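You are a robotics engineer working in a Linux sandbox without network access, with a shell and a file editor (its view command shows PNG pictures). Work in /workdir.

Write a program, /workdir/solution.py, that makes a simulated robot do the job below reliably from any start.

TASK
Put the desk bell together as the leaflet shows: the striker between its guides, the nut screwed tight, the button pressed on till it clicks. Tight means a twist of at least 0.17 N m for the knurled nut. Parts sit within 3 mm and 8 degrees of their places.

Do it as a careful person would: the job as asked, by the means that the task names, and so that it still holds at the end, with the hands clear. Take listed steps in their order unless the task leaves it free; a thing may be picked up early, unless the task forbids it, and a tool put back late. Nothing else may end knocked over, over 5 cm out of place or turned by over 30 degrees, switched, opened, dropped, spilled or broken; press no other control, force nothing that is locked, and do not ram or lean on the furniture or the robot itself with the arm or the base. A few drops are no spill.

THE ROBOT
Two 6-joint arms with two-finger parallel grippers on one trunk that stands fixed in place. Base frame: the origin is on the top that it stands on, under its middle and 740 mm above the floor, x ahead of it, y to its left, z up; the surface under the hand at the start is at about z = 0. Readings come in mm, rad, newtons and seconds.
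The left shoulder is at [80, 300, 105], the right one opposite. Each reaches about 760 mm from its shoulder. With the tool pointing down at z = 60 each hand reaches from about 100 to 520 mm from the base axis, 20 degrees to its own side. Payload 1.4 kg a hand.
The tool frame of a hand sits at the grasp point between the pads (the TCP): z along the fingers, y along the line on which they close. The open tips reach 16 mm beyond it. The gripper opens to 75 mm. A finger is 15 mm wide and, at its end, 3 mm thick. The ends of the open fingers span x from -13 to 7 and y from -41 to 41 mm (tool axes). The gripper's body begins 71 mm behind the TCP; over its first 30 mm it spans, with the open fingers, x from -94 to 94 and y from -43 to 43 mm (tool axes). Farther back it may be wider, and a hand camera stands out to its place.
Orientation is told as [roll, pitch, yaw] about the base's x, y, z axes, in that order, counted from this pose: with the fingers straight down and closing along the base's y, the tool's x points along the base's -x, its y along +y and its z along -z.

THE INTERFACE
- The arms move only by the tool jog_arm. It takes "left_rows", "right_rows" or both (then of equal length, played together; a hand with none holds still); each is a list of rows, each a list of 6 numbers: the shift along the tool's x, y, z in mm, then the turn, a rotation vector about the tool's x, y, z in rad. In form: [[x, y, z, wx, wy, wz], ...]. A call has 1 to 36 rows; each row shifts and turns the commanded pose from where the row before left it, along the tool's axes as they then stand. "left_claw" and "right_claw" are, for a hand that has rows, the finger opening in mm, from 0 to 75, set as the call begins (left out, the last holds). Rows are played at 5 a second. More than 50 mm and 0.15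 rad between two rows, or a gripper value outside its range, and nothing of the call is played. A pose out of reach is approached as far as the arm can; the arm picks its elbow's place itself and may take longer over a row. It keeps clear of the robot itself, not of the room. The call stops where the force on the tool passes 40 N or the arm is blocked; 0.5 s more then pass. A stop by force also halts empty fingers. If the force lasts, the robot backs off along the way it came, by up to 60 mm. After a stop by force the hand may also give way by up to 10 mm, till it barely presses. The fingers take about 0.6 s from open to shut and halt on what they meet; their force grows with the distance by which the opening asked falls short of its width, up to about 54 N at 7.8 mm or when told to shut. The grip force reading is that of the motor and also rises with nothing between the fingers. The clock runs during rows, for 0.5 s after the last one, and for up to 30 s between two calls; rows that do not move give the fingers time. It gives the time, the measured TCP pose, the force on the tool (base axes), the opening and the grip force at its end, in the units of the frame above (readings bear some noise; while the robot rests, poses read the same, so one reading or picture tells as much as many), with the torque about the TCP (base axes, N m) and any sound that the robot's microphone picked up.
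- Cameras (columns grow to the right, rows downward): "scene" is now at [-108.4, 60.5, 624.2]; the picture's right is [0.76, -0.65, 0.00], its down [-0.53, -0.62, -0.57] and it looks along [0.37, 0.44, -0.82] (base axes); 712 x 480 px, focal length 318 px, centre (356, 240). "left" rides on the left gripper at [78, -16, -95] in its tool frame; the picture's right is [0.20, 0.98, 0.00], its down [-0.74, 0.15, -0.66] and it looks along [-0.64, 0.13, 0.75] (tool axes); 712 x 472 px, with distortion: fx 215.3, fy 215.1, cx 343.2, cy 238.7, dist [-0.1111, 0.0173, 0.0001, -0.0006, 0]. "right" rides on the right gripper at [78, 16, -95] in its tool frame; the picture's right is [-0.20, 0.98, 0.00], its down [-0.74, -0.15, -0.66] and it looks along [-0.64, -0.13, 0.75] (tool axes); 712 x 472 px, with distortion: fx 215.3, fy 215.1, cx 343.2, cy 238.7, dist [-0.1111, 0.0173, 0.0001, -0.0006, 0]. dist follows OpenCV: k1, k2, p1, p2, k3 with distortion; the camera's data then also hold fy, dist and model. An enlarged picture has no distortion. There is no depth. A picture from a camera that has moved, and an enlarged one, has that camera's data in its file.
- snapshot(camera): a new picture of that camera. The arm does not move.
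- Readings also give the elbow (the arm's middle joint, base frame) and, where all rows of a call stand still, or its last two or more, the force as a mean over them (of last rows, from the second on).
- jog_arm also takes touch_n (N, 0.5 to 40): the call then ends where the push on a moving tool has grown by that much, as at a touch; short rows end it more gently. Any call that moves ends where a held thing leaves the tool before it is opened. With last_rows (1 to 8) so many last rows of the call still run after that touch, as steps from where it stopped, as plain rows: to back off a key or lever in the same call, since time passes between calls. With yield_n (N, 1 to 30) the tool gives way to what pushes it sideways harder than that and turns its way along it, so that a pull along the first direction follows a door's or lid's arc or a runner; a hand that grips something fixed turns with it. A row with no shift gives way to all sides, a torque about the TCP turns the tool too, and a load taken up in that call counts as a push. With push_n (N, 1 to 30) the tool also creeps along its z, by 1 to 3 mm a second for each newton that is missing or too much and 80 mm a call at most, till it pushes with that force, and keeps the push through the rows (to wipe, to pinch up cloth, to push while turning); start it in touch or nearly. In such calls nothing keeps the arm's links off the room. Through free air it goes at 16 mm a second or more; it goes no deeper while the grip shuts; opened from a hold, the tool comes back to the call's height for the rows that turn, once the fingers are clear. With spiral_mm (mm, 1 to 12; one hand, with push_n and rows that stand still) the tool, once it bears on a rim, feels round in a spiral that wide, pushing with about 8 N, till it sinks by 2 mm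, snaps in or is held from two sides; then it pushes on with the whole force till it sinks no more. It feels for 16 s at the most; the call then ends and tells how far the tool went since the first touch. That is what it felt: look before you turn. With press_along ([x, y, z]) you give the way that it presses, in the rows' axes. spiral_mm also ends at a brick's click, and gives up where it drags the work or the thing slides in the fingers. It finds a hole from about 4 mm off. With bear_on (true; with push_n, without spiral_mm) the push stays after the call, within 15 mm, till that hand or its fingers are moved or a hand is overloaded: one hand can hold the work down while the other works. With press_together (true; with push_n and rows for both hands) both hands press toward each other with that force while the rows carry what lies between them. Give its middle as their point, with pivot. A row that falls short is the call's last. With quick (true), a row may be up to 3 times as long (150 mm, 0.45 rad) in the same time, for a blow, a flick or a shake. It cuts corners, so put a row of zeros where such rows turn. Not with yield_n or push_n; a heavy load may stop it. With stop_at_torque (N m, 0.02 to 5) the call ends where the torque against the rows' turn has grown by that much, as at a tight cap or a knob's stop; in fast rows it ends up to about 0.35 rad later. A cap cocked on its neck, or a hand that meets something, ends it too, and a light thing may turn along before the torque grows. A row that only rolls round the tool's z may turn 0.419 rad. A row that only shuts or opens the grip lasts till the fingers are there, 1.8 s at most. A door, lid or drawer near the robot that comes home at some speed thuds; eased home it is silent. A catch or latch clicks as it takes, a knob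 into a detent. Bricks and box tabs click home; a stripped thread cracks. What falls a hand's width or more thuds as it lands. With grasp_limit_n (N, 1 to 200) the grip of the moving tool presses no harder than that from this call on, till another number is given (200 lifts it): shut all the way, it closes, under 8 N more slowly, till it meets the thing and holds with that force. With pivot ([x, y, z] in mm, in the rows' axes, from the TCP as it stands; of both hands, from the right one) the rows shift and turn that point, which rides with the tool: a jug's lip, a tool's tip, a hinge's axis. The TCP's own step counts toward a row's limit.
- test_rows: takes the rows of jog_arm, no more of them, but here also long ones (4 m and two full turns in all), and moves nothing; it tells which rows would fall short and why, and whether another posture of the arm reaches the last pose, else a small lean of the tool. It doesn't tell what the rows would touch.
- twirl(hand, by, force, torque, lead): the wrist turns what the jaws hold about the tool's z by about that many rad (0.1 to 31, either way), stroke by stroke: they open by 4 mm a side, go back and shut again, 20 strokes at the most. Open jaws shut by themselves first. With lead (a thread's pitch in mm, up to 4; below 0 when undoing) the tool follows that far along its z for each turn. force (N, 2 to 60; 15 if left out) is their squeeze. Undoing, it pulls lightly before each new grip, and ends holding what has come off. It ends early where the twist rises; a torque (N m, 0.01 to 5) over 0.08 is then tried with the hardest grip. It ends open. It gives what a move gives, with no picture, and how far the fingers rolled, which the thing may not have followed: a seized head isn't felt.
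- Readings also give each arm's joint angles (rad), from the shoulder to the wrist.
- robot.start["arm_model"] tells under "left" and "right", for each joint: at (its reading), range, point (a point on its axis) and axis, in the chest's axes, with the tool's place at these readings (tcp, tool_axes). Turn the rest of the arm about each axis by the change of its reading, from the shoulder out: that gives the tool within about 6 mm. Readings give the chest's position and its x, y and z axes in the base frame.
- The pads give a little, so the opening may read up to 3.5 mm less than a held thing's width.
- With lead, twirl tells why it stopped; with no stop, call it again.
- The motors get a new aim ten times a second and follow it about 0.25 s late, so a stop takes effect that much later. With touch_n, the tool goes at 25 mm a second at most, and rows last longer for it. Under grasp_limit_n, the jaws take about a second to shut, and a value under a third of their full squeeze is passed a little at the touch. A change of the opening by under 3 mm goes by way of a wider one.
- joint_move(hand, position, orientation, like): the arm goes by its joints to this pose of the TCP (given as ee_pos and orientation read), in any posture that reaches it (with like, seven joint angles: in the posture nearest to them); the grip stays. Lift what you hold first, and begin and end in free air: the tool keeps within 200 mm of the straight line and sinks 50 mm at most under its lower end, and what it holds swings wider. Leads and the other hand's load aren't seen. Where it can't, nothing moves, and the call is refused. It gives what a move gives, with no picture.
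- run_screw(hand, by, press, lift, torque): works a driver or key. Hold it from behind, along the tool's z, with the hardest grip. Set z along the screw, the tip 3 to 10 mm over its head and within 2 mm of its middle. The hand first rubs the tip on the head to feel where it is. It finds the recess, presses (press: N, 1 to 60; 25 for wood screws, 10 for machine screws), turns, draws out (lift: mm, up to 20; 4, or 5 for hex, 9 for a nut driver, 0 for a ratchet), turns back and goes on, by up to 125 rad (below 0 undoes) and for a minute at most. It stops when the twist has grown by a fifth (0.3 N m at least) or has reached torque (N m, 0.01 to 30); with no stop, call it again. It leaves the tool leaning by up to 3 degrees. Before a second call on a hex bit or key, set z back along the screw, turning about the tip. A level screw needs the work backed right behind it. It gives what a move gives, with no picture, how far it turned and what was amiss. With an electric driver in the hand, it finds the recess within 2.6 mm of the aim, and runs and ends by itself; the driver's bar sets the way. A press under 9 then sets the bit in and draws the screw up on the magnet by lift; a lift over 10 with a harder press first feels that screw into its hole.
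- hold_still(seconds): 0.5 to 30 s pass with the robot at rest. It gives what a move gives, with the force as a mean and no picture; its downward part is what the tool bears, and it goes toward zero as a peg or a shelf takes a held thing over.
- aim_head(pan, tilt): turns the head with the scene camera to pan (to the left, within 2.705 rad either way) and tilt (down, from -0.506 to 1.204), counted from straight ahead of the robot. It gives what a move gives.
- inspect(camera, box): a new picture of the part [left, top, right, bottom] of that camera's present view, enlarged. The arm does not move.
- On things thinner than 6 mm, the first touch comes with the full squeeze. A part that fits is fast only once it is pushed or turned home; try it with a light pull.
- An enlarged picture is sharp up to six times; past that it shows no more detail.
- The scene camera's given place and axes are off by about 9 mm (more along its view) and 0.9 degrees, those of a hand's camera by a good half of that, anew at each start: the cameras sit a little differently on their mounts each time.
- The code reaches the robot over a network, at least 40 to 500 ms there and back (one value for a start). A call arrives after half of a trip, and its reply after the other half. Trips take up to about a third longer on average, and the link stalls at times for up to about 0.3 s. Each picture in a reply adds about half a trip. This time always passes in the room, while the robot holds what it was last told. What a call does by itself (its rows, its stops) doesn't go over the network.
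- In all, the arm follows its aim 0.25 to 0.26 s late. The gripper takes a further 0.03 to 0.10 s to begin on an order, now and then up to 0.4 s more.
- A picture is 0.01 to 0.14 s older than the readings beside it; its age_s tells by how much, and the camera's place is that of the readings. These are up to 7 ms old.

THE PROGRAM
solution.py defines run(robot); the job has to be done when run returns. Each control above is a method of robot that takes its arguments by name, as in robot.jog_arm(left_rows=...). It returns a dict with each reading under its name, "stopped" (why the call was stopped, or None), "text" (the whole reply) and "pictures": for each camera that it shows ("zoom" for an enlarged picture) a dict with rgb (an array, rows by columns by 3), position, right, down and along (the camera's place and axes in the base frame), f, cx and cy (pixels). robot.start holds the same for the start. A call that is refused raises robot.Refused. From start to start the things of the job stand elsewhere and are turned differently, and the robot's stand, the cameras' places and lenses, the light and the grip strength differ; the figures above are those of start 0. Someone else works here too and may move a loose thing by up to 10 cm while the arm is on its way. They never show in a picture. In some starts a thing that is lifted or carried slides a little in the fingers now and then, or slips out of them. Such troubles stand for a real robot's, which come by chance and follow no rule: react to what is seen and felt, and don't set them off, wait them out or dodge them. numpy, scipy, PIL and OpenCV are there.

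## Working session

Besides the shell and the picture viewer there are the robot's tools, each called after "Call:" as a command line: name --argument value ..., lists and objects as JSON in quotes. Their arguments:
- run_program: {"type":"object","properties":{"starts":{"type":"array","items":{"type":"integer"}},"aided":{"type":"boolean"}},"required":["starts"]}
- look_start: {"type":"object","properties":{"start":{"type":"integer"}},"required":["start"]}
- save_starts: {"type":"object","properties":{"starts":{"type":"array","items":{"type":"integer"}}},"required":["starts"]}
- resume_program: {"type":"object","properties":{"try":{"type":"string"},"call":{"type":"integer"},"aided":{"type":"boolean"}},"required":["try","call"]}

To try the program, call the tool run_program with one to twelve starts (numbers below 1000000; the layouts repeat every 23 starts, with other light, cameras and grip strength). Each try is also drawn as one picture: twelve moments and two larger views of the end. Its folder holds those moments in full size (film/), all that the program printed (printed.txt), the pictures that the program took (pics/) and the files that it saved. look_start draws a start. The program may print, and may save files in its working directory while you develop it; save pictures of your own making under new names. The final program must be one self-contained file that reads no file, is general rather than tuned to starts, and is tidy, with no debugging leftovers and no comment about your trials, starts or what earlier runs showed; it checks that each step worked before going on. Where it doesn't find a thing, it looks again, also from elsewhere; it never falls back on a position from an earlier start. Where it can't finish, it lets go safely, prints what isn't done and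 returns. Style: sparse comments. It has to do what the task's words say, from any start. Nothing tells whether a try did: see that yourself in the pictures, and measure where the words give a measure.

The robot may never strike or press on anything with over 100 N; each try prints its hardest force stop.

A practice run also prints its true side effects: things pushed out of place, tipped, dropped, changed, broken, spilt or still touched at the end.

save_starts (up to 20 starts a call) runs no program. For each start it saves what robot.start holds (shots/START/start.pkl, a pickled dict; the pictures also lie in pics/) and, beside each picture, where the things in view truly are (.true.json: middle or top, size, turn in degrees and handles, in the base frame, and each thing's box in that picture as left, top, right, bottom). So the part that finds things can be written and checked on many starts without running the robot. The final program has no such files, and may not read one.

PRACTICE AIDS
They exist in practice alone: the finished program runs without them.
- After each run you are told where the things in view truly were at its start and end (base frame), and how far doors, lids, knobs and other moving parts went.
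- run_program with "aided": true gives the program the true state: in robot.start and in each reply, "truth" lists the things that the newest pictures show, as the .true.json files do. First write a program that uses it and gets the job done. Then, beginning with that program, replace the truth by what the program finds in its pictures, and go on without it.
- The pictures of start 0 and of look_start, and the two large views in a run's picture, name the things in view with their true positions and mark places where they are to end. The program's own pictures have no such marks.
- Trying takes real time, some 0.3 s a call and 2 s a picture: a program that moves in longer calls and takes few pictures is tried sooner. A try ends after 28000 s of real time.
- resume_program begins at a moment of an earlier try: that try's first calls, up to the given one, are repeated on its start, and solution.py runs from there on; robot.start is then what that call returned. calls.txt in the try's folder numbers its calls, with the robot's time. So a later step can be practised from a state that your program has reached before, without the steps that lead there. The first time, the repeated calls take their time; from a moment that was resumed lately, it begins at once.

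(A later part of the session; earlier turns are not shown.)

```bash
cd /workdir && cat src/a_kin.py src/b_vis.py
```

```text
import itertools
import re

import cv2
import numpy as np
from scipy.spatial.transform import Rotation as Rot

PI = np.pi
UP = np.array([0.0, 0.0, 1.0])
DOWN = np.diag([-1.0, 1.0, -1.0])


class Failed(Exception):
    """The job can't be finished."""


    """A step has to be begun anew."""


def rot(v):
    return cv2.Rodrigues(np.asarray(v, float).reshape(3, 1))[0]


def rotvec(R):
    return Rot.from_matrix(R).as_rotvec()


def pose(R, p):
    T = np.eye(4)
    T[:3, :3], T[:3, 3] = R, p
    return T


def inv(T):
    return pose(T[:3, :3].T, -T[:3, :3].T @ T[:3, 3])


def apply(T, P):
    return np.asarray(P, float) @ T[:3, :3].T + T[:3, 3]


def unit(v):
    return np.asarray(v, float) / np.linalg.norm(v)


def shifted(T, d):
    return pose(T[:3, :3], T[:3, 3] + d)


def upright(p=(0, 0, 0), yaw=0.0):
    return pose(rot(UP * yaw), p)


def turned(T, turn, point):
    """The pose turned about a point; both are given in the frame that it stands in."""
    R = rot(turn)
    return pose(R, point - R @ point) @ T


def yaw_of(T):
    return np.arctan2(T[1, 0], T[0, 0])


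def lean_of(T):
    return np.arccos(np.clip(T[2, 2], -1, 1))


def wrap(a):
    return (a + PI) % (2 * PI) - PI


def read_pose(r):
    return pose(Rot.from_euler('xyz', r['left_orientation']).as_matrix() @ DOWN, r['left_ee_pos'])


def camera_pose(pic):
    return pose(Rot.from_matrix(np.c_[pic['right'], pic['down'], pic['along']]).as_matrix(), pic['position'])


class Chain:
    """The left arm's six joints, from the model that the robot gives."""

    def __init__(self, start):
        m, live = start['arm_model']['left'], [0, 1, 3, 4, 5, 6]
        C, c = np.array(start['chest axes'], float).T, np.array(start['chest position'], float)
        self.q0 = np.array(m['at'])[live]
        self.lo, self.hi = np.array(m['range'])[live].T
        self.axes = np.array([unit(C @ m['axis'][j]) for j in live])
        self.points = np.array([C @ m['point'][j] + c for j in live])
        self.T0 = pose(Rot.from_matrix(C @ np.array(m['tool_axes']).T).as_matrix(), C @ m['tcp'] + c)
        T, _, p = self.frames(np.array([0, 0, 1, 1, 1, 0]) * PI / 2)
        wrist = np.array([p[5, 0], p[5, 1], p[4, 2]])
        self.base, self.level, self.wrist = p[0, :2], T[:3, :3], apply(inv(T), wrist)
        flat = [x[0] - p[0, 0] + 1j * x[2] for x in (p[1], p[2], p[3], wrist)]
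        self.shoulder, (self.upper, self.fore, self.neck) = flat[0], np.diff(flat)

    def frames(self, q):
        R, p = np.eye(3), np.zeros(3)
        axes, points = [], []
        for a, o, d in zip(self.axes, self.points, q - self.q0):
            axes.append(R @ a)
            points.append(R @ o + p)
            S = rot(a * d)
            R, p = R @ S, p + R @ (o - S @ o)
        return pose(R, p) @ self.T0, np.array(axes), np.array(points)

    def fk(self, q):
        return self.frames(q)[0]

    def jacobian(self, q, X):
        _, axes, points = self.frames(q)
        return np.vstack([np.cross(axes, X - points).T, axes.T])

    def weight(self, q):
        """Rough torque of gravity on each joint, N m."""
        T, axes, p = self.frames(q)
        centres = np.array([(p[1] + p[2]) / 2, (p[2] + p[3]) / 2, p[4], p[5], apply(T, [-35, 0, -110])])
        mass = np.array([1.4, 1.0, 0.45, 0.4, 0.8]) * (np.arange(1, 6) >= np.arange(6)[:, None])
        moment = mass @ centres - mass.sum(1)[:, None] * p
        return 0.00981 * (moment[:, 0] * axes[:, 1] - moment[:, 1] * axes[:, 0])

    def rough(self, T):
        """Joint angles for a tool pose, elbow up; None where the arm is too short."""
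        w = apply(T, self.wrist)
        d = w[:2] - self.base
        az = np.arctan2(d[1], d[0])
        E = rot(-az * UP) @ T[:3, :3] @ self.level.T
        pitch, roll = np.arctan2(E[0, 2], E[2, 2]), np.arcsin(np.clip(-E[1, 2], -1, 1))
        v = np.hypot(*d) + 1j * w[2] - self.neck * np.exp(-1j * pitch) - self.shoulder
        a, b = abs(self.upper), abs(self.fore)
        c = (a * a + abs(v) ** 2 - b * b) / (2 * a * abs(v))
        if abs(c) >= 0.995:
            return None
        upper = a * np.exp(1j * (np.angle(v) + np.arccos(c)))
        q2, q23 = np.angle(self.upper / upper), np.angle(self.fore / (v - upper))
        return np.array([-az, q2, q23 - q2 + PI / 2, pitch - q23 + PI / 2, roll + PI / 2, np.arctan2(E[1, 0], E[1, 1])])

    def solve(self, T, q=None):
        q = self.rough(T) if q is None else q
        if q is None:
            raise Again('a pose is out of reach')
        for _ in range(3):
            A = self.fk(q)
            gap = np.r_[T[:3, 3] - A[:3, 3], rotvec(T[:3, :3] @ A[:3, :3].T)]
            q = q + np.linalg.lstsq(self.jacobian(q, A[:3, 3]), gap, rcond=1e-5)[0]
        return q

    def polar(self, p):
        d = p[:2] - self.base
        return np.hypot(*d), np.arctan2(d[1], d[0])

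    def outward(self, p):
        return unit(np.r_[p[:2] - self.base, 0])


class Lathe:
    """A solid of revolution: (radius, height, sharp) corners, running out, up and in."""

    def __init__(self, corners, at=(0, 0, 0), step=0.5):
        p = np.array(corners, float)
        self.r, self.z, self.sharp = p.T
        self.at = np.array(at, float)
        d = np.roll(p[:, :2], -1, 0) - p[:, :2]
        self.length = np.maximum(np.hypot(*d.T), 1e-6)
        self.d = d / self.length[:, None]
        self.n = np.c_[self.d[:, 1], -self.d[:, 0]]
        count = (2 * PI * self.r / step).astype(int)
        self.ring = np.repeat(np.arange(len(p)), count)
        self.angle = np.concatenate([(np.arange(k) + 0.37 * i % 1) * 2 * PI / max(k, 1) for i, k in enumerate(count)])
        count = np.round(self.length / step).astype(int) * (self.r + np.roll(self.r, -1) > 0) * (abs(self.n[:, 0]) > 0.05)
        self.wall = np.repeat(np.arange(len(p)), count)
        self.share = np.concatenate([(np.arange(k) + 0.5) / max(k, 1) for k in count])
        self.z0 = self.z.min() - 0.3
        grid = np.zeros((int((self.z.max() - self.z0) * 10) + 5, int(self.r.max() * 10) + 5), np.uint8)
        cv2.fillPoly(grid, [np.int32(np.c_[self.r, self.z - self.z0] * 160)], 1, shift=4)
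        self.grid = cv2.erode(grid, np.ones((3, 3), np.uint8)).astype(bool)

    def edges(self, eye):
        eye = eye - self.at
        rho, phi, h = np.hypot(eye[0], eye[1]) + 1e-6, np.arctan2(eye[1], eye[0]), eye[2]
        i, t = self.ring, self.angle
        a, b = (n[:, 0] * (rho * np.cos(t) - self.r[i]) + n[:, 1] * (h - self.z[i]) > 0 for n in (self.n[i - 1], self.n[i]))
        keep = (a != b) | (a & (self.sharp[i] > 0))
        i, t, j = i[keep], t[keep] + phi, self.wall
        c = (self.n[j, 0] * self.r[j] - self.n[j, 1] * (h - self.z[j])) / (self.n[j, 0] * rho)
        keep = abs(c) < 1
        j, s, u = np.tile(j[keep], 2), np.tile(self.share[keep], 2), phi + np.r_[np.arccos(c[keep]), -np.arccos(c[keep])]
        k, s, w = np.r_[i, j], np.r_[np.zeros(len(i)), s * self.length[j]], np.r_[t, u]
        r, z = self.r[k] + s * self.d[k, 0], self.z[k] + s * self.d[k, 1]
        along = np.r_[np.c_[-np.sin(t), np.cos(t), 0 * t], np.c_[self.d[j, 0] * np.cos(u), self.d[j, 0] * np.sin(u), self.d[j, 1]]]
        return np.c_[r * np.cos(w), r * np.sin(w), z] + self.at, along

    def holds(self, X):
        X = X - self.at.astype(np.float32)
        i = np.clip((X[..., 2] - self.z0) * 10 + 0.5, 0, self.grid.shape[0] - 1).astype(np.int32)
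        j = np.minimum(np.hypot(X[..., 0], X[..., 1]) * 10 + 0.5, self.grid.shape[1] - 1).astype(np.int32)
        return self.grid[i, j]


class Wire:
    """Straight edges along the given runs of corners, and a test for what lies inside their solid."""

    def __init__(self, runs, holds=lambda X: np.zeros(X.shape[:-1], bool), step=0.5):
        P, D = [], []
        for run in runs:
            for a, b in zip(run, run[1:]):
                k = max(1, int(np.linalg.norm(np.subtract(b, a)) / step))
                P.append(a + np.outer((np.arange(k) + 0.5) / k, np.subtract(b, a)))
                D.append(np.tile(unit(np.subtract(b, a)), (k, 1)))
        self.P, self.D, self.holds = np.concatenate(P), np.concatenate(D), holds

    def edges(self, eye):
        return self.P, self.D


class Screen:
    """A lifted solid that only hides what lies behind it."""

    def __init__(self, solid, lift):
        self.holds = lambda X: solid.holds(X - np.float32(UP * lift))

    def edges(self, eye):
        return np.zeros((2, 0, 3))


class Posed:
    """A solid at another pose."""

    def __init__(self, solid, T):
        self.solid, self.T, self.back = solid, T, np.float32(inv(T))

    def edges(self, eye):
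        P, D = self.solid.edges(apply(self.back, eye))
        return apply(self.T, P), D @ self.T[:3, :3].T

    def holds(self, X):
        return self.solid.holds(X @ self.back[:3, :3].T + self.back[:3, 3])


def rectangle(x0, x1, y0, y1, z):
    return [(x0, y0, z), (x1, y0, z), (x1, y1, z), (x0, y1, z), (x0, y0, z)]


MARCH = np.r_[np.arange(0.4, 8, 0.6), np.arange(8, 60, 1.5), np.arange(60, 135, 3)].astype(np.float32)


def outline(solids, eye, hiding=()):
    """Edge points and their directions as seen from eye; hiding lists (solids, pose in this frame) in the way."""
    P, D = (np.concatenate(x) for x in zip(*(s.edges(eye) for s in solids)))
    ray = eye - P
    ray /= np.linalg.norm(ray, axis=1, keepdims=True)
    X = (P[:, None] + ray[:, None] * MARCH[:, None]).astype(np.float32)
    hidden = np.zeros(len(P), bool)
    for group, T in [(solids, np.eye(4))] + list(hiding):
        Y = (X - T[:3, 3].astype(np.float32)) @ T[:3, :3].astype(np.float32)
        for s in group:
            hidden |= s.holds(Y).any(1)
    return P[~hidden], D[~hidden]


class View:
    """A picture without distortion; poses given to its methods are in its camera's frame."""

    def __init__(self, pic):
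        self.rgb, self.f, self.c = pic['rgb'], pic['f'], np.array([pic['cx'], pic['cy']]) - 0.5
        self.size = np.array(self.rgb.shape[1::-1])
        x = np.sqrt(self.rgb.astype(np.float32) + 6)
        x *= 10 / np.percentile(x[::8, ::8], 75)
        self.img = cv2.GaussianBlur(x @ np.float32([[.3, 1.1, .5], [.5, -1.1, .5], [.2, 0, -1]]), (0, 0), 0.8)
        self.evidence = {}

    def pixel(self, X):
        return self.c + self.f * X[..., :2] / np.maximum(X[..., 2:], 1.0)

    def draw(self, solids, T, hiding=(), margin=2):
        back = inv(T)
        P, D = outline(solids, back[:3, 3], [(s, back @ H) for s, H in hiding])
        u = self.pixel(apply(T, P))
        d = self.pixel(apply(T, P + 0.1 * D)) - u
        n = np.c_[d[:, 1], -d[:, 0]] / (np.linalg.norm(d, axis=1, keepdims=True) + 1e-9)
        ok = ((u > margin) & (u < self.size - 1 - margin)).all(1)
        return P[ok], u[ok], n[ok]

    def probe(self, u, n, reach):
        """Offset along n and strength of the likeliest edge within reach pixels."""
        s = np.arange(-reach - 2, reach + 3, dtype=np.float32)
        line = 0
        for side in (-2, -1, 0, 1, 2):
            g = np.float32((u + side * np.c_[-n[:, 1], n[:, 0]])[:, None] + n[:, None] * s[:, None])
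            line = line + cv2.remap(self.img, g[..., 0], g[..., 1], cv2.INTER_LINEAR, borderMode=cv2.BORDER_REPLICATE) / 5
        g = np.linalg.norm(line[:, 2:] - line[:, :-2], axis=2) / 2
        mid = g[:, 1:-1]
        peak = (mid >= g[:, :-2]) & (mid > g[:, 2:])
        k = np.argmax(peak * mid / (mid + 0.15) * np.exp(-0.5 * (s[2:-2] / (0.8 * reach)) ** 2), 1)
        i = np.arange(len(u))
        a, b, c = g[i, k], g[i, k + 1], g[i, k + 2]
        return s[2:-2][k] + np.clip(0.5 * (a - c) / np.minimum(a - 2 * b + c, -1e-6), -0.5, 0.5), b * peak[i, k]

    def refine(self, solids, T, lean=0.01, spin=1e-3, hiding=(), reaches=(6, 4, 3, 2, 2)):
        """The pose that lays the outline on the picture's edges, and the share of the outline that meets one."""
        first, W = T, 1 / np.r_[30, 30, 30, lean, lean, spin] ** 2
        for reach in reaches:
            P, u, n = self.draw(solids, T, hiding)
            if len(P) < 15:
                return T, 0.0
            off, g = self.probe(u, n, reach)
            goal, strong = (u * n).sum(1) + off, g ** 2 / (g ** 2 + 0.07 ** 2)
            for _ in range(4):
                X = apply(T, P)
                e = goal - (self.pixel(X) * n).sum(1)
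                a = np.c_[n, -(n * X[:, :2]).sum(1) / X[:, 2]] * (self.f / X[:, 2:]) @ T[:3, :3]
                J = np.c_[a, np.cross(P, a)]
                w = 0.3 * strong / (1 + (e / (0.3 * reach)) ** 2) ** 2
                D = inv(T) @ first
                d = np.linalg.solve(J.T @ (J * w[:, None]) + np.diag(W), J.T @ (w * e) + W * np.r_[D[:3, 3], rotvec(D[:3, :3])])
                T = T @ pose(rot(d[3:]), d[:3])
        return T, float(np.mean(strong * np.exp(-0.5 * (e / 0.8) ** 2)))

    def maps(self, k):
        """Edge evidence in twelve directions at 1/k size."""
        if k not in self.evidence:
            img = cv2.resize(self.img, None, fx=1 / k, fy=1 / k, interpolation=cv2.INTER_AREA)
            img = cv2.GaussianBlur(img, (0, 0), 0.5)
            gx, gy = cv2.Sobel(img, -1, 1, 0, scale=1 / 8), cv2.Sobel(img, -1, 0, 1, scale=1 / 8)
            xx, xy, yy = (gx * gx).sum(2), (gx * gy).sum(2), (gy * gy).sum(2)
            self.evidence[k] = []
            for a in np.arange(12) * PI / 12:
                c, s = np.float32(np.cos(a)), np.float32(np.sin(a))
                g = np.sqrt(np.maximum(c * c * xx + 2 * c * s * xy + s * s * yy, 0))
                g = np.maximum(g - 1.5 * np.sqrt(np.maximum(xx + yy - g * g, 0)), 0)
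                g = g / (g + 0.12)
                self.evidence[k].append(cv2.GaussianBlur(g, (0, 0), 0.7) - 0.7 * cv2.GaussianBlur(g, (0, 0), 4))
        return self.evidence[k]

    def score(self, P, D, poses, k):
        """Mean edge evidence at points P with directions D, for each of many poses."""
        maps, R = np.array(self.maps(k)), poses[:, :3, :3].transpose(0, 2, 1)
        X = P @ R + poses[:, None, :3, 3]
        u = self.pixel(X)
        d = self.pixel(X + 0.1 * D @ R) - u
        way = np.round(np.arctan2(-d[..., 0], d[..., 1]) * 12 / PI).astype(int) % 12
        u = np.round((u + 0.5) / k - 0.5).astype(int)
        v = np.clip(u, 0, np.array(maps.shape[:0:-1]) - 1)
        return (maps[way, v[..., 1], v[..., 0]] * (u == v).all(-1)).mean(1)

    def swivel(self, solids, T, point):
        """The pose turned about its upright through a point until it best meets the picture's edges."""
        turns = np.array([T @ turned(np.eye(4), a * UP, point) for a in np.arange(-20, 21) * 0.015])
        return turns[self.score(*outline(solids, inv(T)[:3, 3]), turns, 3).argmax()]

    def colours(self, u):
        """How much lighter, warmer and redder an outline is within than round it, and how warm it is round it."""
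        masks = [np.zeros(self.rgb.shape[:2], np.uint8) for _ in range(3)]
        for mask, scale in zip(masks, (0.9, 1.3, 1.9)):
            cv2.fillConvexPoly(mask, cv2.convexHull(np.int32(u.mean(0) + (u - u.mean(0)) * scale)), 1)
        inner, outer = (np.log(np.median(np.r_[self.rgb[m], [[99, 99, 99]]], 0) + 8) for m in (masks[0] > 0, masks[2] > masks[1]))
        d = inner - outer
        return d.mean(), d[0] - d[2], d[0] - d[1], outer[0] - outer[2]

    def seek(self, solids, guesses, span, hiding=(), best=3, k=3, least=-1.0):
        """Slides each guessed pose up to span mm across the picture; gives the best few poses."""
        R = int(np.clip(span * self.f / guesses[0][2, 3] / k, 2, 120))
        pad = 2 * R + 2
        maps = [cv2.copyMakeBorder(m, pad, pad, pad, pad, cv2.BORDER_CONSTANT, value=0.02) for m in self.maps(k)]
        found = []
        for T in guesses:
            P, u, n = self.draw(solids, T, hiding, margin=-R * k)
            if len(P) < 15:
                continue
            pick = np.linspace(0, len(P) - 1, min(len(P), 220)).astype(int)
            way = np.round(np.arctan2(n[pick, 1], n[pick, 0]) * 12 / PI).astype(int) % 12
            S = np.zeros((2 * R + 1, 2 * R + 1), np.float32)
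            for (x, y), m in zip(np.round((u[pick] + 0.5) / k - 0.5).astype(int) + pad, way):
                S += maps[m][y - R:y + R + 1, x - R:x + R + 1]
            depth = apply(T, P.mean(0))[2]
            for _ in range(2):
                y, x = np.unravel_index(S.argmax(), S.shape)
                found.append((S[y, x] / len(pick), shifted(T, np.array([x - R, y - R, 0]) * k * depth / self.f)))
                cv2.circle(S, (int(x), int(y)), 4, -1e3, -1)
        return [T for score, T in sorted(found, key=lambda c: -c[0])[:best] if score > least]

    def find(self, solids, guesses, span, hiding=(), best=3, k=3, **freedom):
        tries = self.seek(solids, guesses, span, hiding, best, k) if span else guesses
        fits = [self.refine(solids, T, hiding=hiding, **freedom) for T in tries]
        return max(fits, key=lambda c: c[1], default=(guesses[0], 0.0))


def at_depths(T, point, scales):
    """The pose moved along the line of sight to one of its points."""
    return [shifted(T, apply(T, point) * (s - 1)) for s in scales]
```

```bash
cd /workdir && cat src/d_body.py src/e_plan.py
```

```text
class Body:
    """Where the hand and its camera truly are: a Kalman filter, fed with sightings of the thing at hand.

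    State: each joint's offset, sag under weight, play and passing error; the camera's turn about the fingertips;
    the place of the thing."""

    SLOP = np.array([1.0, 1.2, 1.2, 2.0, 2.0, 2.0]) / 1000

    def __init__(self, chain, mount):
        self.chain, self.seat, self.thing, self.last, self.sightings = chain, mount, None, chain.q0, 0
        self.x = np.r_[np.zeros(6), np.array([0, 0.7, 2, 7, 8, 0]) / 1000, 0.42, 0.03, 0.1, 0.08, 0.08, 0.03, np.zeros(12)]
        self.P = np.diag(np.r_[np.array([10, 20, 25, 35, 35, 35, 0, 1, 1, 3, 3, 0]) / 1000, 0.12, np.full(5, 0.05),
                               self.SLOP, np.full(3, 0.005), np.ones(3)] ** 2)

    @property
    def play(self):
        return self.x[12:18]

    @property
    def mount(self):
        R = rot(self.x[24:27])
        return pose(R, TIP - R @ TIP) @ self.seat

    def offset(self, q):
        return self.x[:6] + self.x[6:12] * self.chain.weight(q) + self.x[18:24]

    def links(self, q, aim):
        return q + self.offset(q) - self.play * np.clip(aim - q, -0.05, 0.05)

    def moved(self, q):
        keep = np.ones(30)
        keep[18:24] = np.exp(-abs(q - self.last) / 0.15 - abs(q - self.last).max() / 0.4)
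        self.x, self.P, self.last = self.x * keep, self.P * np.outer(keep, keep), q
        self.P[18:24, 18:24] += np.diag((1 - keep[18:24] ** 2) * self.SLOP ** 2)

    def expect(self, thing, p, across, height):
        self.thing, self.x[27:] = thing, p
        self.P[27:], self.P[:, 27:] = 0, 0
        self.P[27:, 27:] = np.diag([across, across, height]) ** 2

    def touched(self, by):
        self.P[27:29, 27:29] += np.eye(2) * by ** 2

    def learn(self, q, aim, point, lift, depth, axis=None):
        """Takes in a point (camera frame) seen lift mm above the thing's foot, and perhaps the upright's direction.
        Returns False, and changes nothing, where that is too unlike what is known."""
        x0, loads = self.x.copy(), np.r_[np.ones(6), self.chain.weight(q), -np.clip(aim - q, -0.05, 0.05), np.ones(6)]
        n = 3 if axis is None else 5
        for _ in range(3):
            T, axes, points = self.chain.frames(self.links(q, aim))
            C = T @ self.mount
            W, a = apply(C, point), C[:3, :3] @ (UP if axis is None else axis)
            axes = np.r_[axes, T[:3, :3].T]
            J = np.r_[np.cross(axes, W - np.r_[points, [apply(T, TIP)] * 3]).T, np.cross(axes, a).T[:2]]
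            H = np.c_[np.tile(J[:, :6], 4) * loads, J[:, 6:], -np.eye(5, 3)][:n]
            sight = np.r_[W - C[:3, 3], 0, 0] * depth
            R = (np.diag([0.12, 0.12, 0.12, 0.005, 0.005]) ** 2 + np.outer(sight, sight))[:n, :n]
            r = np.r_[self.x[27:] + UP * lift - W, -a[:2]][:n] + H @ (self.x - x0)
            S = np.linalg.inv(H @ self.P @ H.T + R)
            K = self.P @ H.T @ S
            self.x = x0 + K @ r
        self.surprise = r @ S @ r
        if self.surprise > 30:
            self.x = x0
            return False
        self.P = self.P - K @ H @ self.P
        self.P, self.sightings = (self.P + self.P.T) / 2, self.sightings + 1
        return True


class Arm:
    """Moves the left arm by true joint angles, leading each joint by its friction."""

    STIFF = np.array([65, 65, 70, 10, 10, 10]) * 1000

    def __init__(self, robot):
        self.robot, self.chain = robot, Chain(robot.start)
        self.lens = robot.start['pictures']['left']
        self.body = Body(self.chain, inv(read_pose(robot.start)) @ camera_pose(self.lens))
        self.q, self.clicked = self.chain.q0, False
        self.take(robot.start)
        self.aim, self.adrift = self.q.copy(), False
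        self.extra, self.stick = np.zeros((2, 3, 6))

    def take(self, reply):
        self.reply, self.width = reply, reply['left_grip_width']
        self.q = np.array(reply['left_joint angles'])[[0, 1, 3, 4, 5, 6]]
        self.body.moved(self.q)
        return self.listen(reply)

    def listen(self, reply):
        self.clicked |= bool(re.search('snap|click', reply.get('heard') or ''))
        return reply

    @property
    def links(self):
        return self.body.links(self.q, self.aim)

    @property
    def tool(self):
        return self.chain.fk(self.links)

    @property
    def camera(self):
        return self.tool @ self.body.mount

    def slack(self, links):
        if links is None:
            return -1.0
        q = links - self.body.x[:6]
        return min((q - self.chain.lo).min(), (self.chain.hi - q).min()) - 0.045

    def friction(self, q, way):
        load = abs(self.chain.weight(q))
        band = (np.array([9, 10, 8, 18.5, 19, 16]) + np.array([0, 2, 2, 9, 7, 0]) * load) / 1000
        return np.array([2, -3, -3, 0, 1, 1]) / 1000 + way * band + self.extra[way.astype(int), range(6)]

    def aims(self, path):
        """The motors' aims for a path of true angles; a joint that has nowhere to go is left slack."""
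        held, way, out = self.links, np.zeros(6), []
        for links in path:
            d = links - held
            go = (abs(d) > 0.002) | (d * way > 0)
            way, held = np.sign(d) * go, np.where(go, links, held)
            out.append(held - self.body.offset(held) + (1 + self.body.play) * self.friction(held, way))
        return out, way

    def rows(self, aims):
        rows, last, T = [], self.aim, self.chain.fk(self.aim)
        for aim in aims:
            D = inv(T) @ self.chain.fk(aim)
            n = int(max(np.linalg.norm(D[:3, 3]) / 46, np.linalg.norm(rotvec(D[:3, :3])) / 0.14)) + 1
            for q in np.linspace(last, aim, n + 1)[1:]:
                D, T = inv(T), self.chain.fk(q)
                D = D @ T
                rows.append((q, np.r_[D[:3, 3], rotvec(D[:3, :3])].tolist()))
            last = aim
        return rows

    def play(self, aims, **options):
        rows = self.rows(aims)
        for i in range(0, len(rows), 36):
            reply = self.take(self.robot.jog_arm(left_rows=[row for _, row in rows[i:i + 36]], **options))
            self.aim = rows[i:i + 36][-1][0]
            if reply['stopped'] or 'out of reach' in reply['text']:
                self.aim = self.q
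                self.rest()
                return False
        return True

    def rest(self):
        """Commands the pose that the arm has. Rows are relative, and the robot shifts the command where they fall short."""
        q, T = self.q, self.chain.fk(self.q)
        try:
            self.take(self.robot.joint_move(hand='left', position=T[:3, 3].tolist(), like=np.insert(q, 2, 0).tolist(),
                                            orientation=Rot.from_matrix(T[:3, :3] @ DOWN).as_euler('xyz').tolist()))
            self.aim, self.adrift = q, False
        except self.robot.Refused:
            self.adrift = True

    def allows(self, path):
        """Whether the robot would take the hand along a path near its own body."""
        lead_in = [drawn_in(q) for q in np.linspace(self.links, path[0], 5)]
        poses = [self.chain.fk(q) for q in [self.aim, *lead_in, *self.aims(path)[0]]]
        rows = [np.r_[D[:3, 3], rotvec(D[:3, :3])].tolist() for D in (inv(A) @ B for A, B in zip(poses, poses[1:]))]
        try:
            short = self.listen(self.robot.test_rows(left_rows=rows)).get('left hand would fall short', '')
        except self.robot.Refused:
            return False
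        return all(int(row) <= len(lead_in) for row in re.findall(r'\d+', short.split('(')[0]))

    def follow(self, path, free=True, **options):
        aims, way = self.aims(path)
        before = self.q
        done = self.play(aims, **options)
        if done and free:
            miss = self.aim - self.q - self.friction(self.q, way)
            told = ((self.q - before) * way > 0.012) & (abs(miss) < 0.015)
            self.extra[way.astype(int), range(6)] += 0.25 * miss * told
            self.rest()
        return done

    def bearing(self, path, point, forces):
        """The aims for a path, from its first pose on, along which the tool presses down at a point."""
        aims = []
        for a, b, force in zip(path, path[1:], np.broadcast_to(forces, len(path) - 1)):
            lead = self.friction(b, np.sign(b - a) * (abs(b - a) > 0.0007))
            aims.append(b - self.body.offset(b) + lead - force * self.chain.jacobian(b, point)[2] / self.STIFF)
        return aims

    def relax(self):
        if self.play([self.aim + (self.q - self.aim) * s for s in (0.4, 0.8, 1)]):
            self.rest()

    def steps(self, A, B, speed):
        far = max(np.linalg.norm(B[:3, 3] - A[:3, 3]), 330 * np.linalg.norm(rotvec(A[:3, :3].T @ B[:3, :3])))
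        n = max(3, int(np.ceil(5 * far / speed)))
        return 0.5 - 0.5 * np.cos(PI * np.arange(1, n + 1) / n)

    def straight(self, T, speed=50, start=None):
        A = self.tool if start is None else start
        turn = rotvec(A[:3, :3].T @ T[:3, :3])
        return [self.chain.solve(pose(A[:3, :3] @ rot(turn * s), A[:3, 3] + (T[:3, 3] - A[:3, 3]) * s))
                for s in self.steps(A, T, speed)]

    def swing(self, a, b, speed=150):
        return [a + (b - a) * s for s in self.steps(self.chain.fk(a), self.chain.fk(b), speed)]

    def line(self, T, speed=50, **options):
        return self.follow(self.straight(T, speed), **options)

    def grip(self, opening, rows=3, **options):
        self.play([self.aim] * rows, left_claw=float(np.clip(opening, 0, 75)), **options)
        return self.width

    def sink(self, point, depth):
        """Lowers a point of the tool by the shoulder alone, which keeps the other joints from jerking."""
        links = self.links
        turn = -depth / self.chain.jacobian(links, apply(self.tool, point))[2, 1]
        return self.follow([links + np.eye(6)[1] * turn * s for s in (0.3, 0.7, 1)], free=False)

    def aside(self, point, target):
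        """How far a point of the tool would pass from the target if it sank to it."""
        X = apply(self.tool, point)
        way = self.chain.jacobian(self.links, (X + target) / 2)[:3, 1]
        return (target - X - way * (target - X)[2] / way[2])[:2]

    def nudge(self, step):
        """Tugs joints a little way against their friction, then leaves all of them slack."""
        before, way = self.q, np.sign(step).astype(int)
        tug = before + step + self.friction(before, way) + self.stick[way, range(6)]
        self.play([tug] * 3 + [before + step + self.friction(before, 0 * way)])
        short = np.clip(before + step - self.q, -0.005, 0.005)
        self.stick[way, range(6)] = np.clip(self.stick[way, range(6)] + 0.5 * short * abs(way), -0.015, 0.015)

    def centre(self, point, target, within, R=None):
        """Brings a point of the tool over the target with the wrist; given R, it turns the tool to that heading too."""
        start = self.q
        for _ in range(10):
            miss = np.r_[self.aside(point, target), 0 if R is None else rotvec(R @ self.tool[:3, :3].T)[2]]
            if np.linalg.norm(miss[:2]) < within and abs(miss[2]) < 0.02:
                return True
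            J = self.chain.jacobian(self.links, apply(self.tool, point))
            J[:2] -= np.outer(J[:2, 1] / J[2, 1], J[2])
            step, n = np.zeros(6), 2 + (abs(miss[2]) >= 0.02)
            step[3:3 + n] = np.clip(np.linalg.lstsq(J[[0, 1, 5][:n], 3:3 + n], miss[:n], rcond=None)[0], -0.06, 0.06)
            if self.slack(self.links + step) < -0.03 or (abs(self.q - start)[:5] > [0.03, 0.03, 0.03, 0.07, 0.07]).any():
                break
            self.nudge(step * (abs(step) > within / 400))
        self.rest()
        return False

    def picture(self, points, camera='left', lens=None):
        """An enlarged picture that holds these points (camera frame)."""
        lens = lens or self.lens
        size, pixels = np.array(lens['rgb'].shape[1::-1]), through(lens, points)
        lo, hi = np.clip(pixels.min(0), 0, size), np.clip(pixels.max(0), 0, size)
        half = size / 2 * np.clip(((hi - lo) / size).max(), 1 / 6, 1)
        mid = np.clip((lo + hi) / 2, half, size - half)
        box = [int(round(x)) for x in np.r_[mid - half, mid + half]]
        return View(self.listen(self.robot.inspect(camera=camera, box=box))['pictures']['zoom'])


def drawn_in(links):
    return np.r_[links[0], -0.3, 1.75, 1.4, PI / 2, links[5]]


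def through(lens, points):
    """Pixels of points (camera frame) in a camera's whole picture."""
    x = points[:, :2] / np.maximum(points[:, 2:], 0.3 * np.linalg.norm(points, axis=1, keepdims=True))
    rr, (k1, k2) = np.minimum((x * x).sum(1, keepdims=True), 3), lens.get('dist', (0, 0))[:2]
    return [lens['cx'], lens['cy']] + lens['f'] * x * (1 + k1 * rr + k2 * rr * rr)


PAD = np.array([(6.4, 15.8), (-5.5, 15.6), (-29.4, -15), (6.7, -15)])
HULL = np.array([(x, y, z) for x in (-94, -60, -25, 10) for y in (-45, 0, 45) for z in (-71, -101, -140)]
                + [(x, y, z) for x in (45, 72, 98) for y in (-38, 6) for z in (-74, -120)], float)
FINGER_BALLS = ((0, 0, 6, 12), (2, 10, -37, 13), (-34, 4, -24, 15), (-2, 17, -66, 16), (-59, -6, -72, 42))
CAMERA_BALLS = ((81, -21, -72, 10), (87, -17, -104, 19))
TILTS = (0, 0.12, 0.25, 0.38, 0.5, 0.62, 0.72, -0.15, -0.3, -0.42, -0.55, -0.7)


def in_hand(tilt, tips):
    """The pose, in the tool's frame, of an upright thing with the lowest fingertip that high on it.
    Its x points to the camera's side, to which the hand leans by tilt."""
    up, out = np.array([-np.sin(tilt), 0, -np.cos(tilt)]), np.array([np.cos(tilt), 0, -np.sin(tilt)])
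    h, o = PAD @ up[::2], PAD @ out[::2]
    h, low = h - h.min() - 3, h.min()
    cuts = [o[i] + (o[i - 1] - o[i]) * h[i] / (h[i] - h[i - 1]) for i in range(4) if h[i] * h[i - 1] < 0]
    return pose(np.c_[out, np.cross(up, out), up], out * np.mean(cuts) + up * (low - tips))


class Grip:
    """A way to hold a part: its pose in the tool's frame, its width there, and whether it can go on the bell so."""

    def __init__(self, part, tilt, turn=0.0, hammer=False, roll=0.0):
        self.part, self.tilt, self.width = part, tilt, 2 * (5.5 if hammer else part.radius)
        self.opening = min(75, self.width + 16)
        tips = max(7.2 if hammer else part.tips, abs(roll) * self.opening / 2 - part.rest)
        self.point = HAMMER * hammer + UP * (tips + 3)
        self.pose = in_hand(tilt, tips) @ turned(upright(yaw=turn) @ upright(-HAMMER * hammer), [roll, 0, 0], UP * (tips + 3))
        self.level = Grip(part, tilt, turn, hammer) if roll else self
        self.thin = part is STRIKER and not hammer
        self.cost = 3 * abs(tilt) + 0.5 * abs(np.sin(turn)) + 0.3 * hammer + 15 * abs(roll)
        self.fits = -18 * np.cos(turn) - 36 * max(tilt, 0) > 13.2 if hammer else True


def grips(part):
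    """All ways to hold a part, the best first."""
    ways = list(itertools.product(TILTS, (0, -0.2, 0.2) if part in (STRIKER, SPACER, NUT, BUTTON) else (0,)))
    if part is STRIKER:
        found = [Grip(part, t, a) for t in TILTS for a in (0, -0.2, 0.2, -0.4, 0.4) if t < 0.4 or abs(a) < 0.3]
        found += [Grip(part, t, PI) for t in TILTS if t > -0.2]
        found += [Grip(part, t, PI + a, True, roll) for t, roll in ways for a in np.arange(-10, 10) * 0.31]
    else:
        found = [Grip(part, t, roll=roll) for t, roll in ways]
    return sorted(found, key=lambda grip: grip.cost)


def to_segment(P, a, b):
    s = np.clip((P - a) @ (b - a) / ((b - a) @ (b - a)), 0, 1)
    return np.linalg.norm(P - a - np.outer(s, b - a), axis=1)


def backed(T, W, rise):
    """A tool pose drawn back from a thing at W: along the fingers from the table, straight up from a peg or the bell."""
    return shifted(T, rise * (T[:3, 2] / T[2, 2] if W[2, 3] < 4 else UP))


class Room:
    """What stands where, and the ways for the hand between it."""

    def __init__(self, arm):
        self.arm, self.chain = arm, arm.chain
        self.places, self.leaflet = {}, None

    def to_leaflet(self, P):
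        if self.leaflet is None:
            return np.full(len(P), 1e3)
        x, y, z = apply(inv(self.leaflet), P).T
        return np.max([abs(x) - 210, z * 0.5 - y * 0.866 - 84, y - 97, z - 265], 0)

    def clearance(self, links, opening):
        """About how far, in mm, the hand is from where the robot would hold it off its own body."""
        T, _, joints = self.chain.frames(links - self.arm.body.x[:6])
        balls = np.r_[[(x, s * (opening / 2 + y), z, r) for s in (-1, 1) for x, y, z, r in FINGER_BALLS], CAMERA_BALLS]
        P, base = apply(T, balls[:, :3]), np.r_[self.chain.base, 44]
        gaps = [to_segment(P, base - [0, 71, 0], base + [0, 71, 0]) - 39, np.linalg.norm(P - joints[1], axis=1) - 44,
                to_segment(P, joints[1], joints[2]) - 27]
        return (gaps - balls[:, 3]).min()

    def gap(self, links, opening, skip=(), load=()):
        """The least room, in mm, round the hand and what it carries."""
        T, _, joints = self.chain.frames(links)
        tips = [(x, s * (opening / 2 + y), z) for s in (-1, 1) for x, y, z in
                ((6, 2, 16), (-6, 2, 16), (7, 6, -5), (-22, 6, -5), (7, 14, -30), (-20, 14, -30), (-42, 8, -30), (7, 18, -52), (-58, 10, -52))]
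        hull = apply(T, HULL)
        P = np.r_[hull, apply(T, [*tips, *load])]
        base = np.r_[self.chain.base, 0]
        gaps = [hull[:, 2] - 8, self.to_leaflet(P) - 15, self.to_leaflet(joints[2:]) - 60,
                to_segment(np.r_[P, joints[3:]], np.zeros(3), np.array([-165.0, 0, 600])) - 55,
                to_segment(P, base, base + 100 * UP) - 34, to_segment(P, joints[1], joints[2]) - 22,
                (abs(P - base) - [36, 100, 6]).max(1)]
        for part, W in self.places.items():
            if part not in skip:
                d = np.linalg.norm(P[:, :2] - W[:2, 3], axis=1)
                for radius, top in {FOOT: ((42, 13), (29, 45), (12, 78)), STRIKER: ((24, 15),)}.get(part, ((part.radius, part.height),)):
                    gaps.append(np.maximum(d - radius, P[:, 2] - W[2, 3] - top) - 5)
        return min(g.min() for g in gaps)

    def stances(self, W, grip, rise, turning, side=0.0):
        """Tool poses for a grip on a thing at W from which it can rise that far, as (cost, pose, clearance), the best first."""
        found, back = [], inv(grip.pose)
        for a in np.arange(-16, 16) * PI / 16 if turning else [0]:
            T = W @ upright(yaw=a) @ back
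            links = self.chain.rough(T)
            if self.arm.slack(links) > 0:
                high = self.chain.rough(backed(T, W, rise))
                slack = min(self.arm.slack(links), self.arm.slack(high))
                clearance = slack > 0 and min(self.clearance(q, grip.opening) for q in (links, high))
                if slack > 0 and clearance > -3:
                    cost = 0.4 * abs(abs(links[5]) - side) + 8 * max(0.12 - slack, 0) + 1.5 * max(0.75 - links[2], 0)
                    found.append((cost + 0.25 * max(16 - clearance, 0), T, clearance))
        return sorted(found, key=lambda c: c[0])

    def stance(self, W, grip, rise, turning, side=0.0, skip=()):
        best = None
        for cost, T, clearance in self.stances(W, grip, rise, turning, side):
            if best and cost > best[0]:
                break
            path = [self.chain.rough(backed(T, W, z * rise)) for z in (1, 0.5, 0, 0.5, 1)]
            gap = min(self.gap(q, grip.opening, skip) for q in path[:3:2])
            cost += 0.05 * max(20 - gap, 0)
            if gap > 0 and (not best or cost < best[0]) and (clearance > 12 or self.arm.allows(path)):
                best = cost, T
        return best

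    def free(self, links, skip=(), load=()):
        return self.gap(links, self.arm.width, skip, load) > 12 and self.clearance(links, self.arm.width) > 15

    def raised(self, T, rise, out=0):
        """True joint angles for the pose lifted, leaning outward as far as the arm needs."""
        away, tip = self.chain.outward(T[:3, 3]), apply(T, TIP)
        shift = rise * UP + away * out * (self.chain.polar(tip)[0] < 220)
        for lean in np.arange(0, 1.0, 0.08):
            links = self.chain.rough(shifted(turned(T, np.cross(away, UP) * lean, tip), shift))
            if self.arm.slack(links) > -0.02:
                return links

    def way(self, B, load):
        """A path from here to the tool pose B: up, across and down."""
        def room(path):
            return np.min([(self.gap(q, arm.width, load=load), self.clearance(q, arm.width)) for q in path], 0)

        arm, best = self.arm, (14, None)
        A, a, b = arm.tool, arm.links, self.chain.solve(B)
        low = [apply(T, [TIP, *load])[:, 2].min() for T in (A, B)]
        wanted = np.minimum(room([a, b]) - 1, [6, 14])
        for height, out, inward in itertools.product((80, 110, 150, 200), (0, 40, 80), (0, 1)):
            high = [self.raised(T, max(height - z, 0), out) if z < height - 3 or out else q for T, z, q in zip((A, B), low, (a, b))]
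            if any(q is None for q in high):
                continue
            if inward:
                high = [high[0], drawn_in(high[0]), drawn_in(high[1]), high[1]]
            across = np.concatenate([np.linspace(p, q, 2 + int(abs(q - p).max() / 0.07)) for p, q in zip(high, high[1:])])
            dip = min(apply(self.chain.fk(q), [TIP, *load])[:, 2].min() for q in across)
            legs = [p + (q - p) * s for p, q in ((a, high[0]), (b, high[-1])) for s in (0.33, 0.67)]
            short = max(*(wanted - room(across)), *(wanted - room(legs) - [6, 0]), 72 - dip)
            if short < best[0]:
                best = short, [a, *high, b]
            if short <= 0:
                break
        if not best[1]:
            raise Again('no clear way for the arm')
        return [q for p, r in zip(best[1], best[1][1:]) if abs(r - p).max() > 0.003 for q in arm.swing(p, r)] or [b]
```

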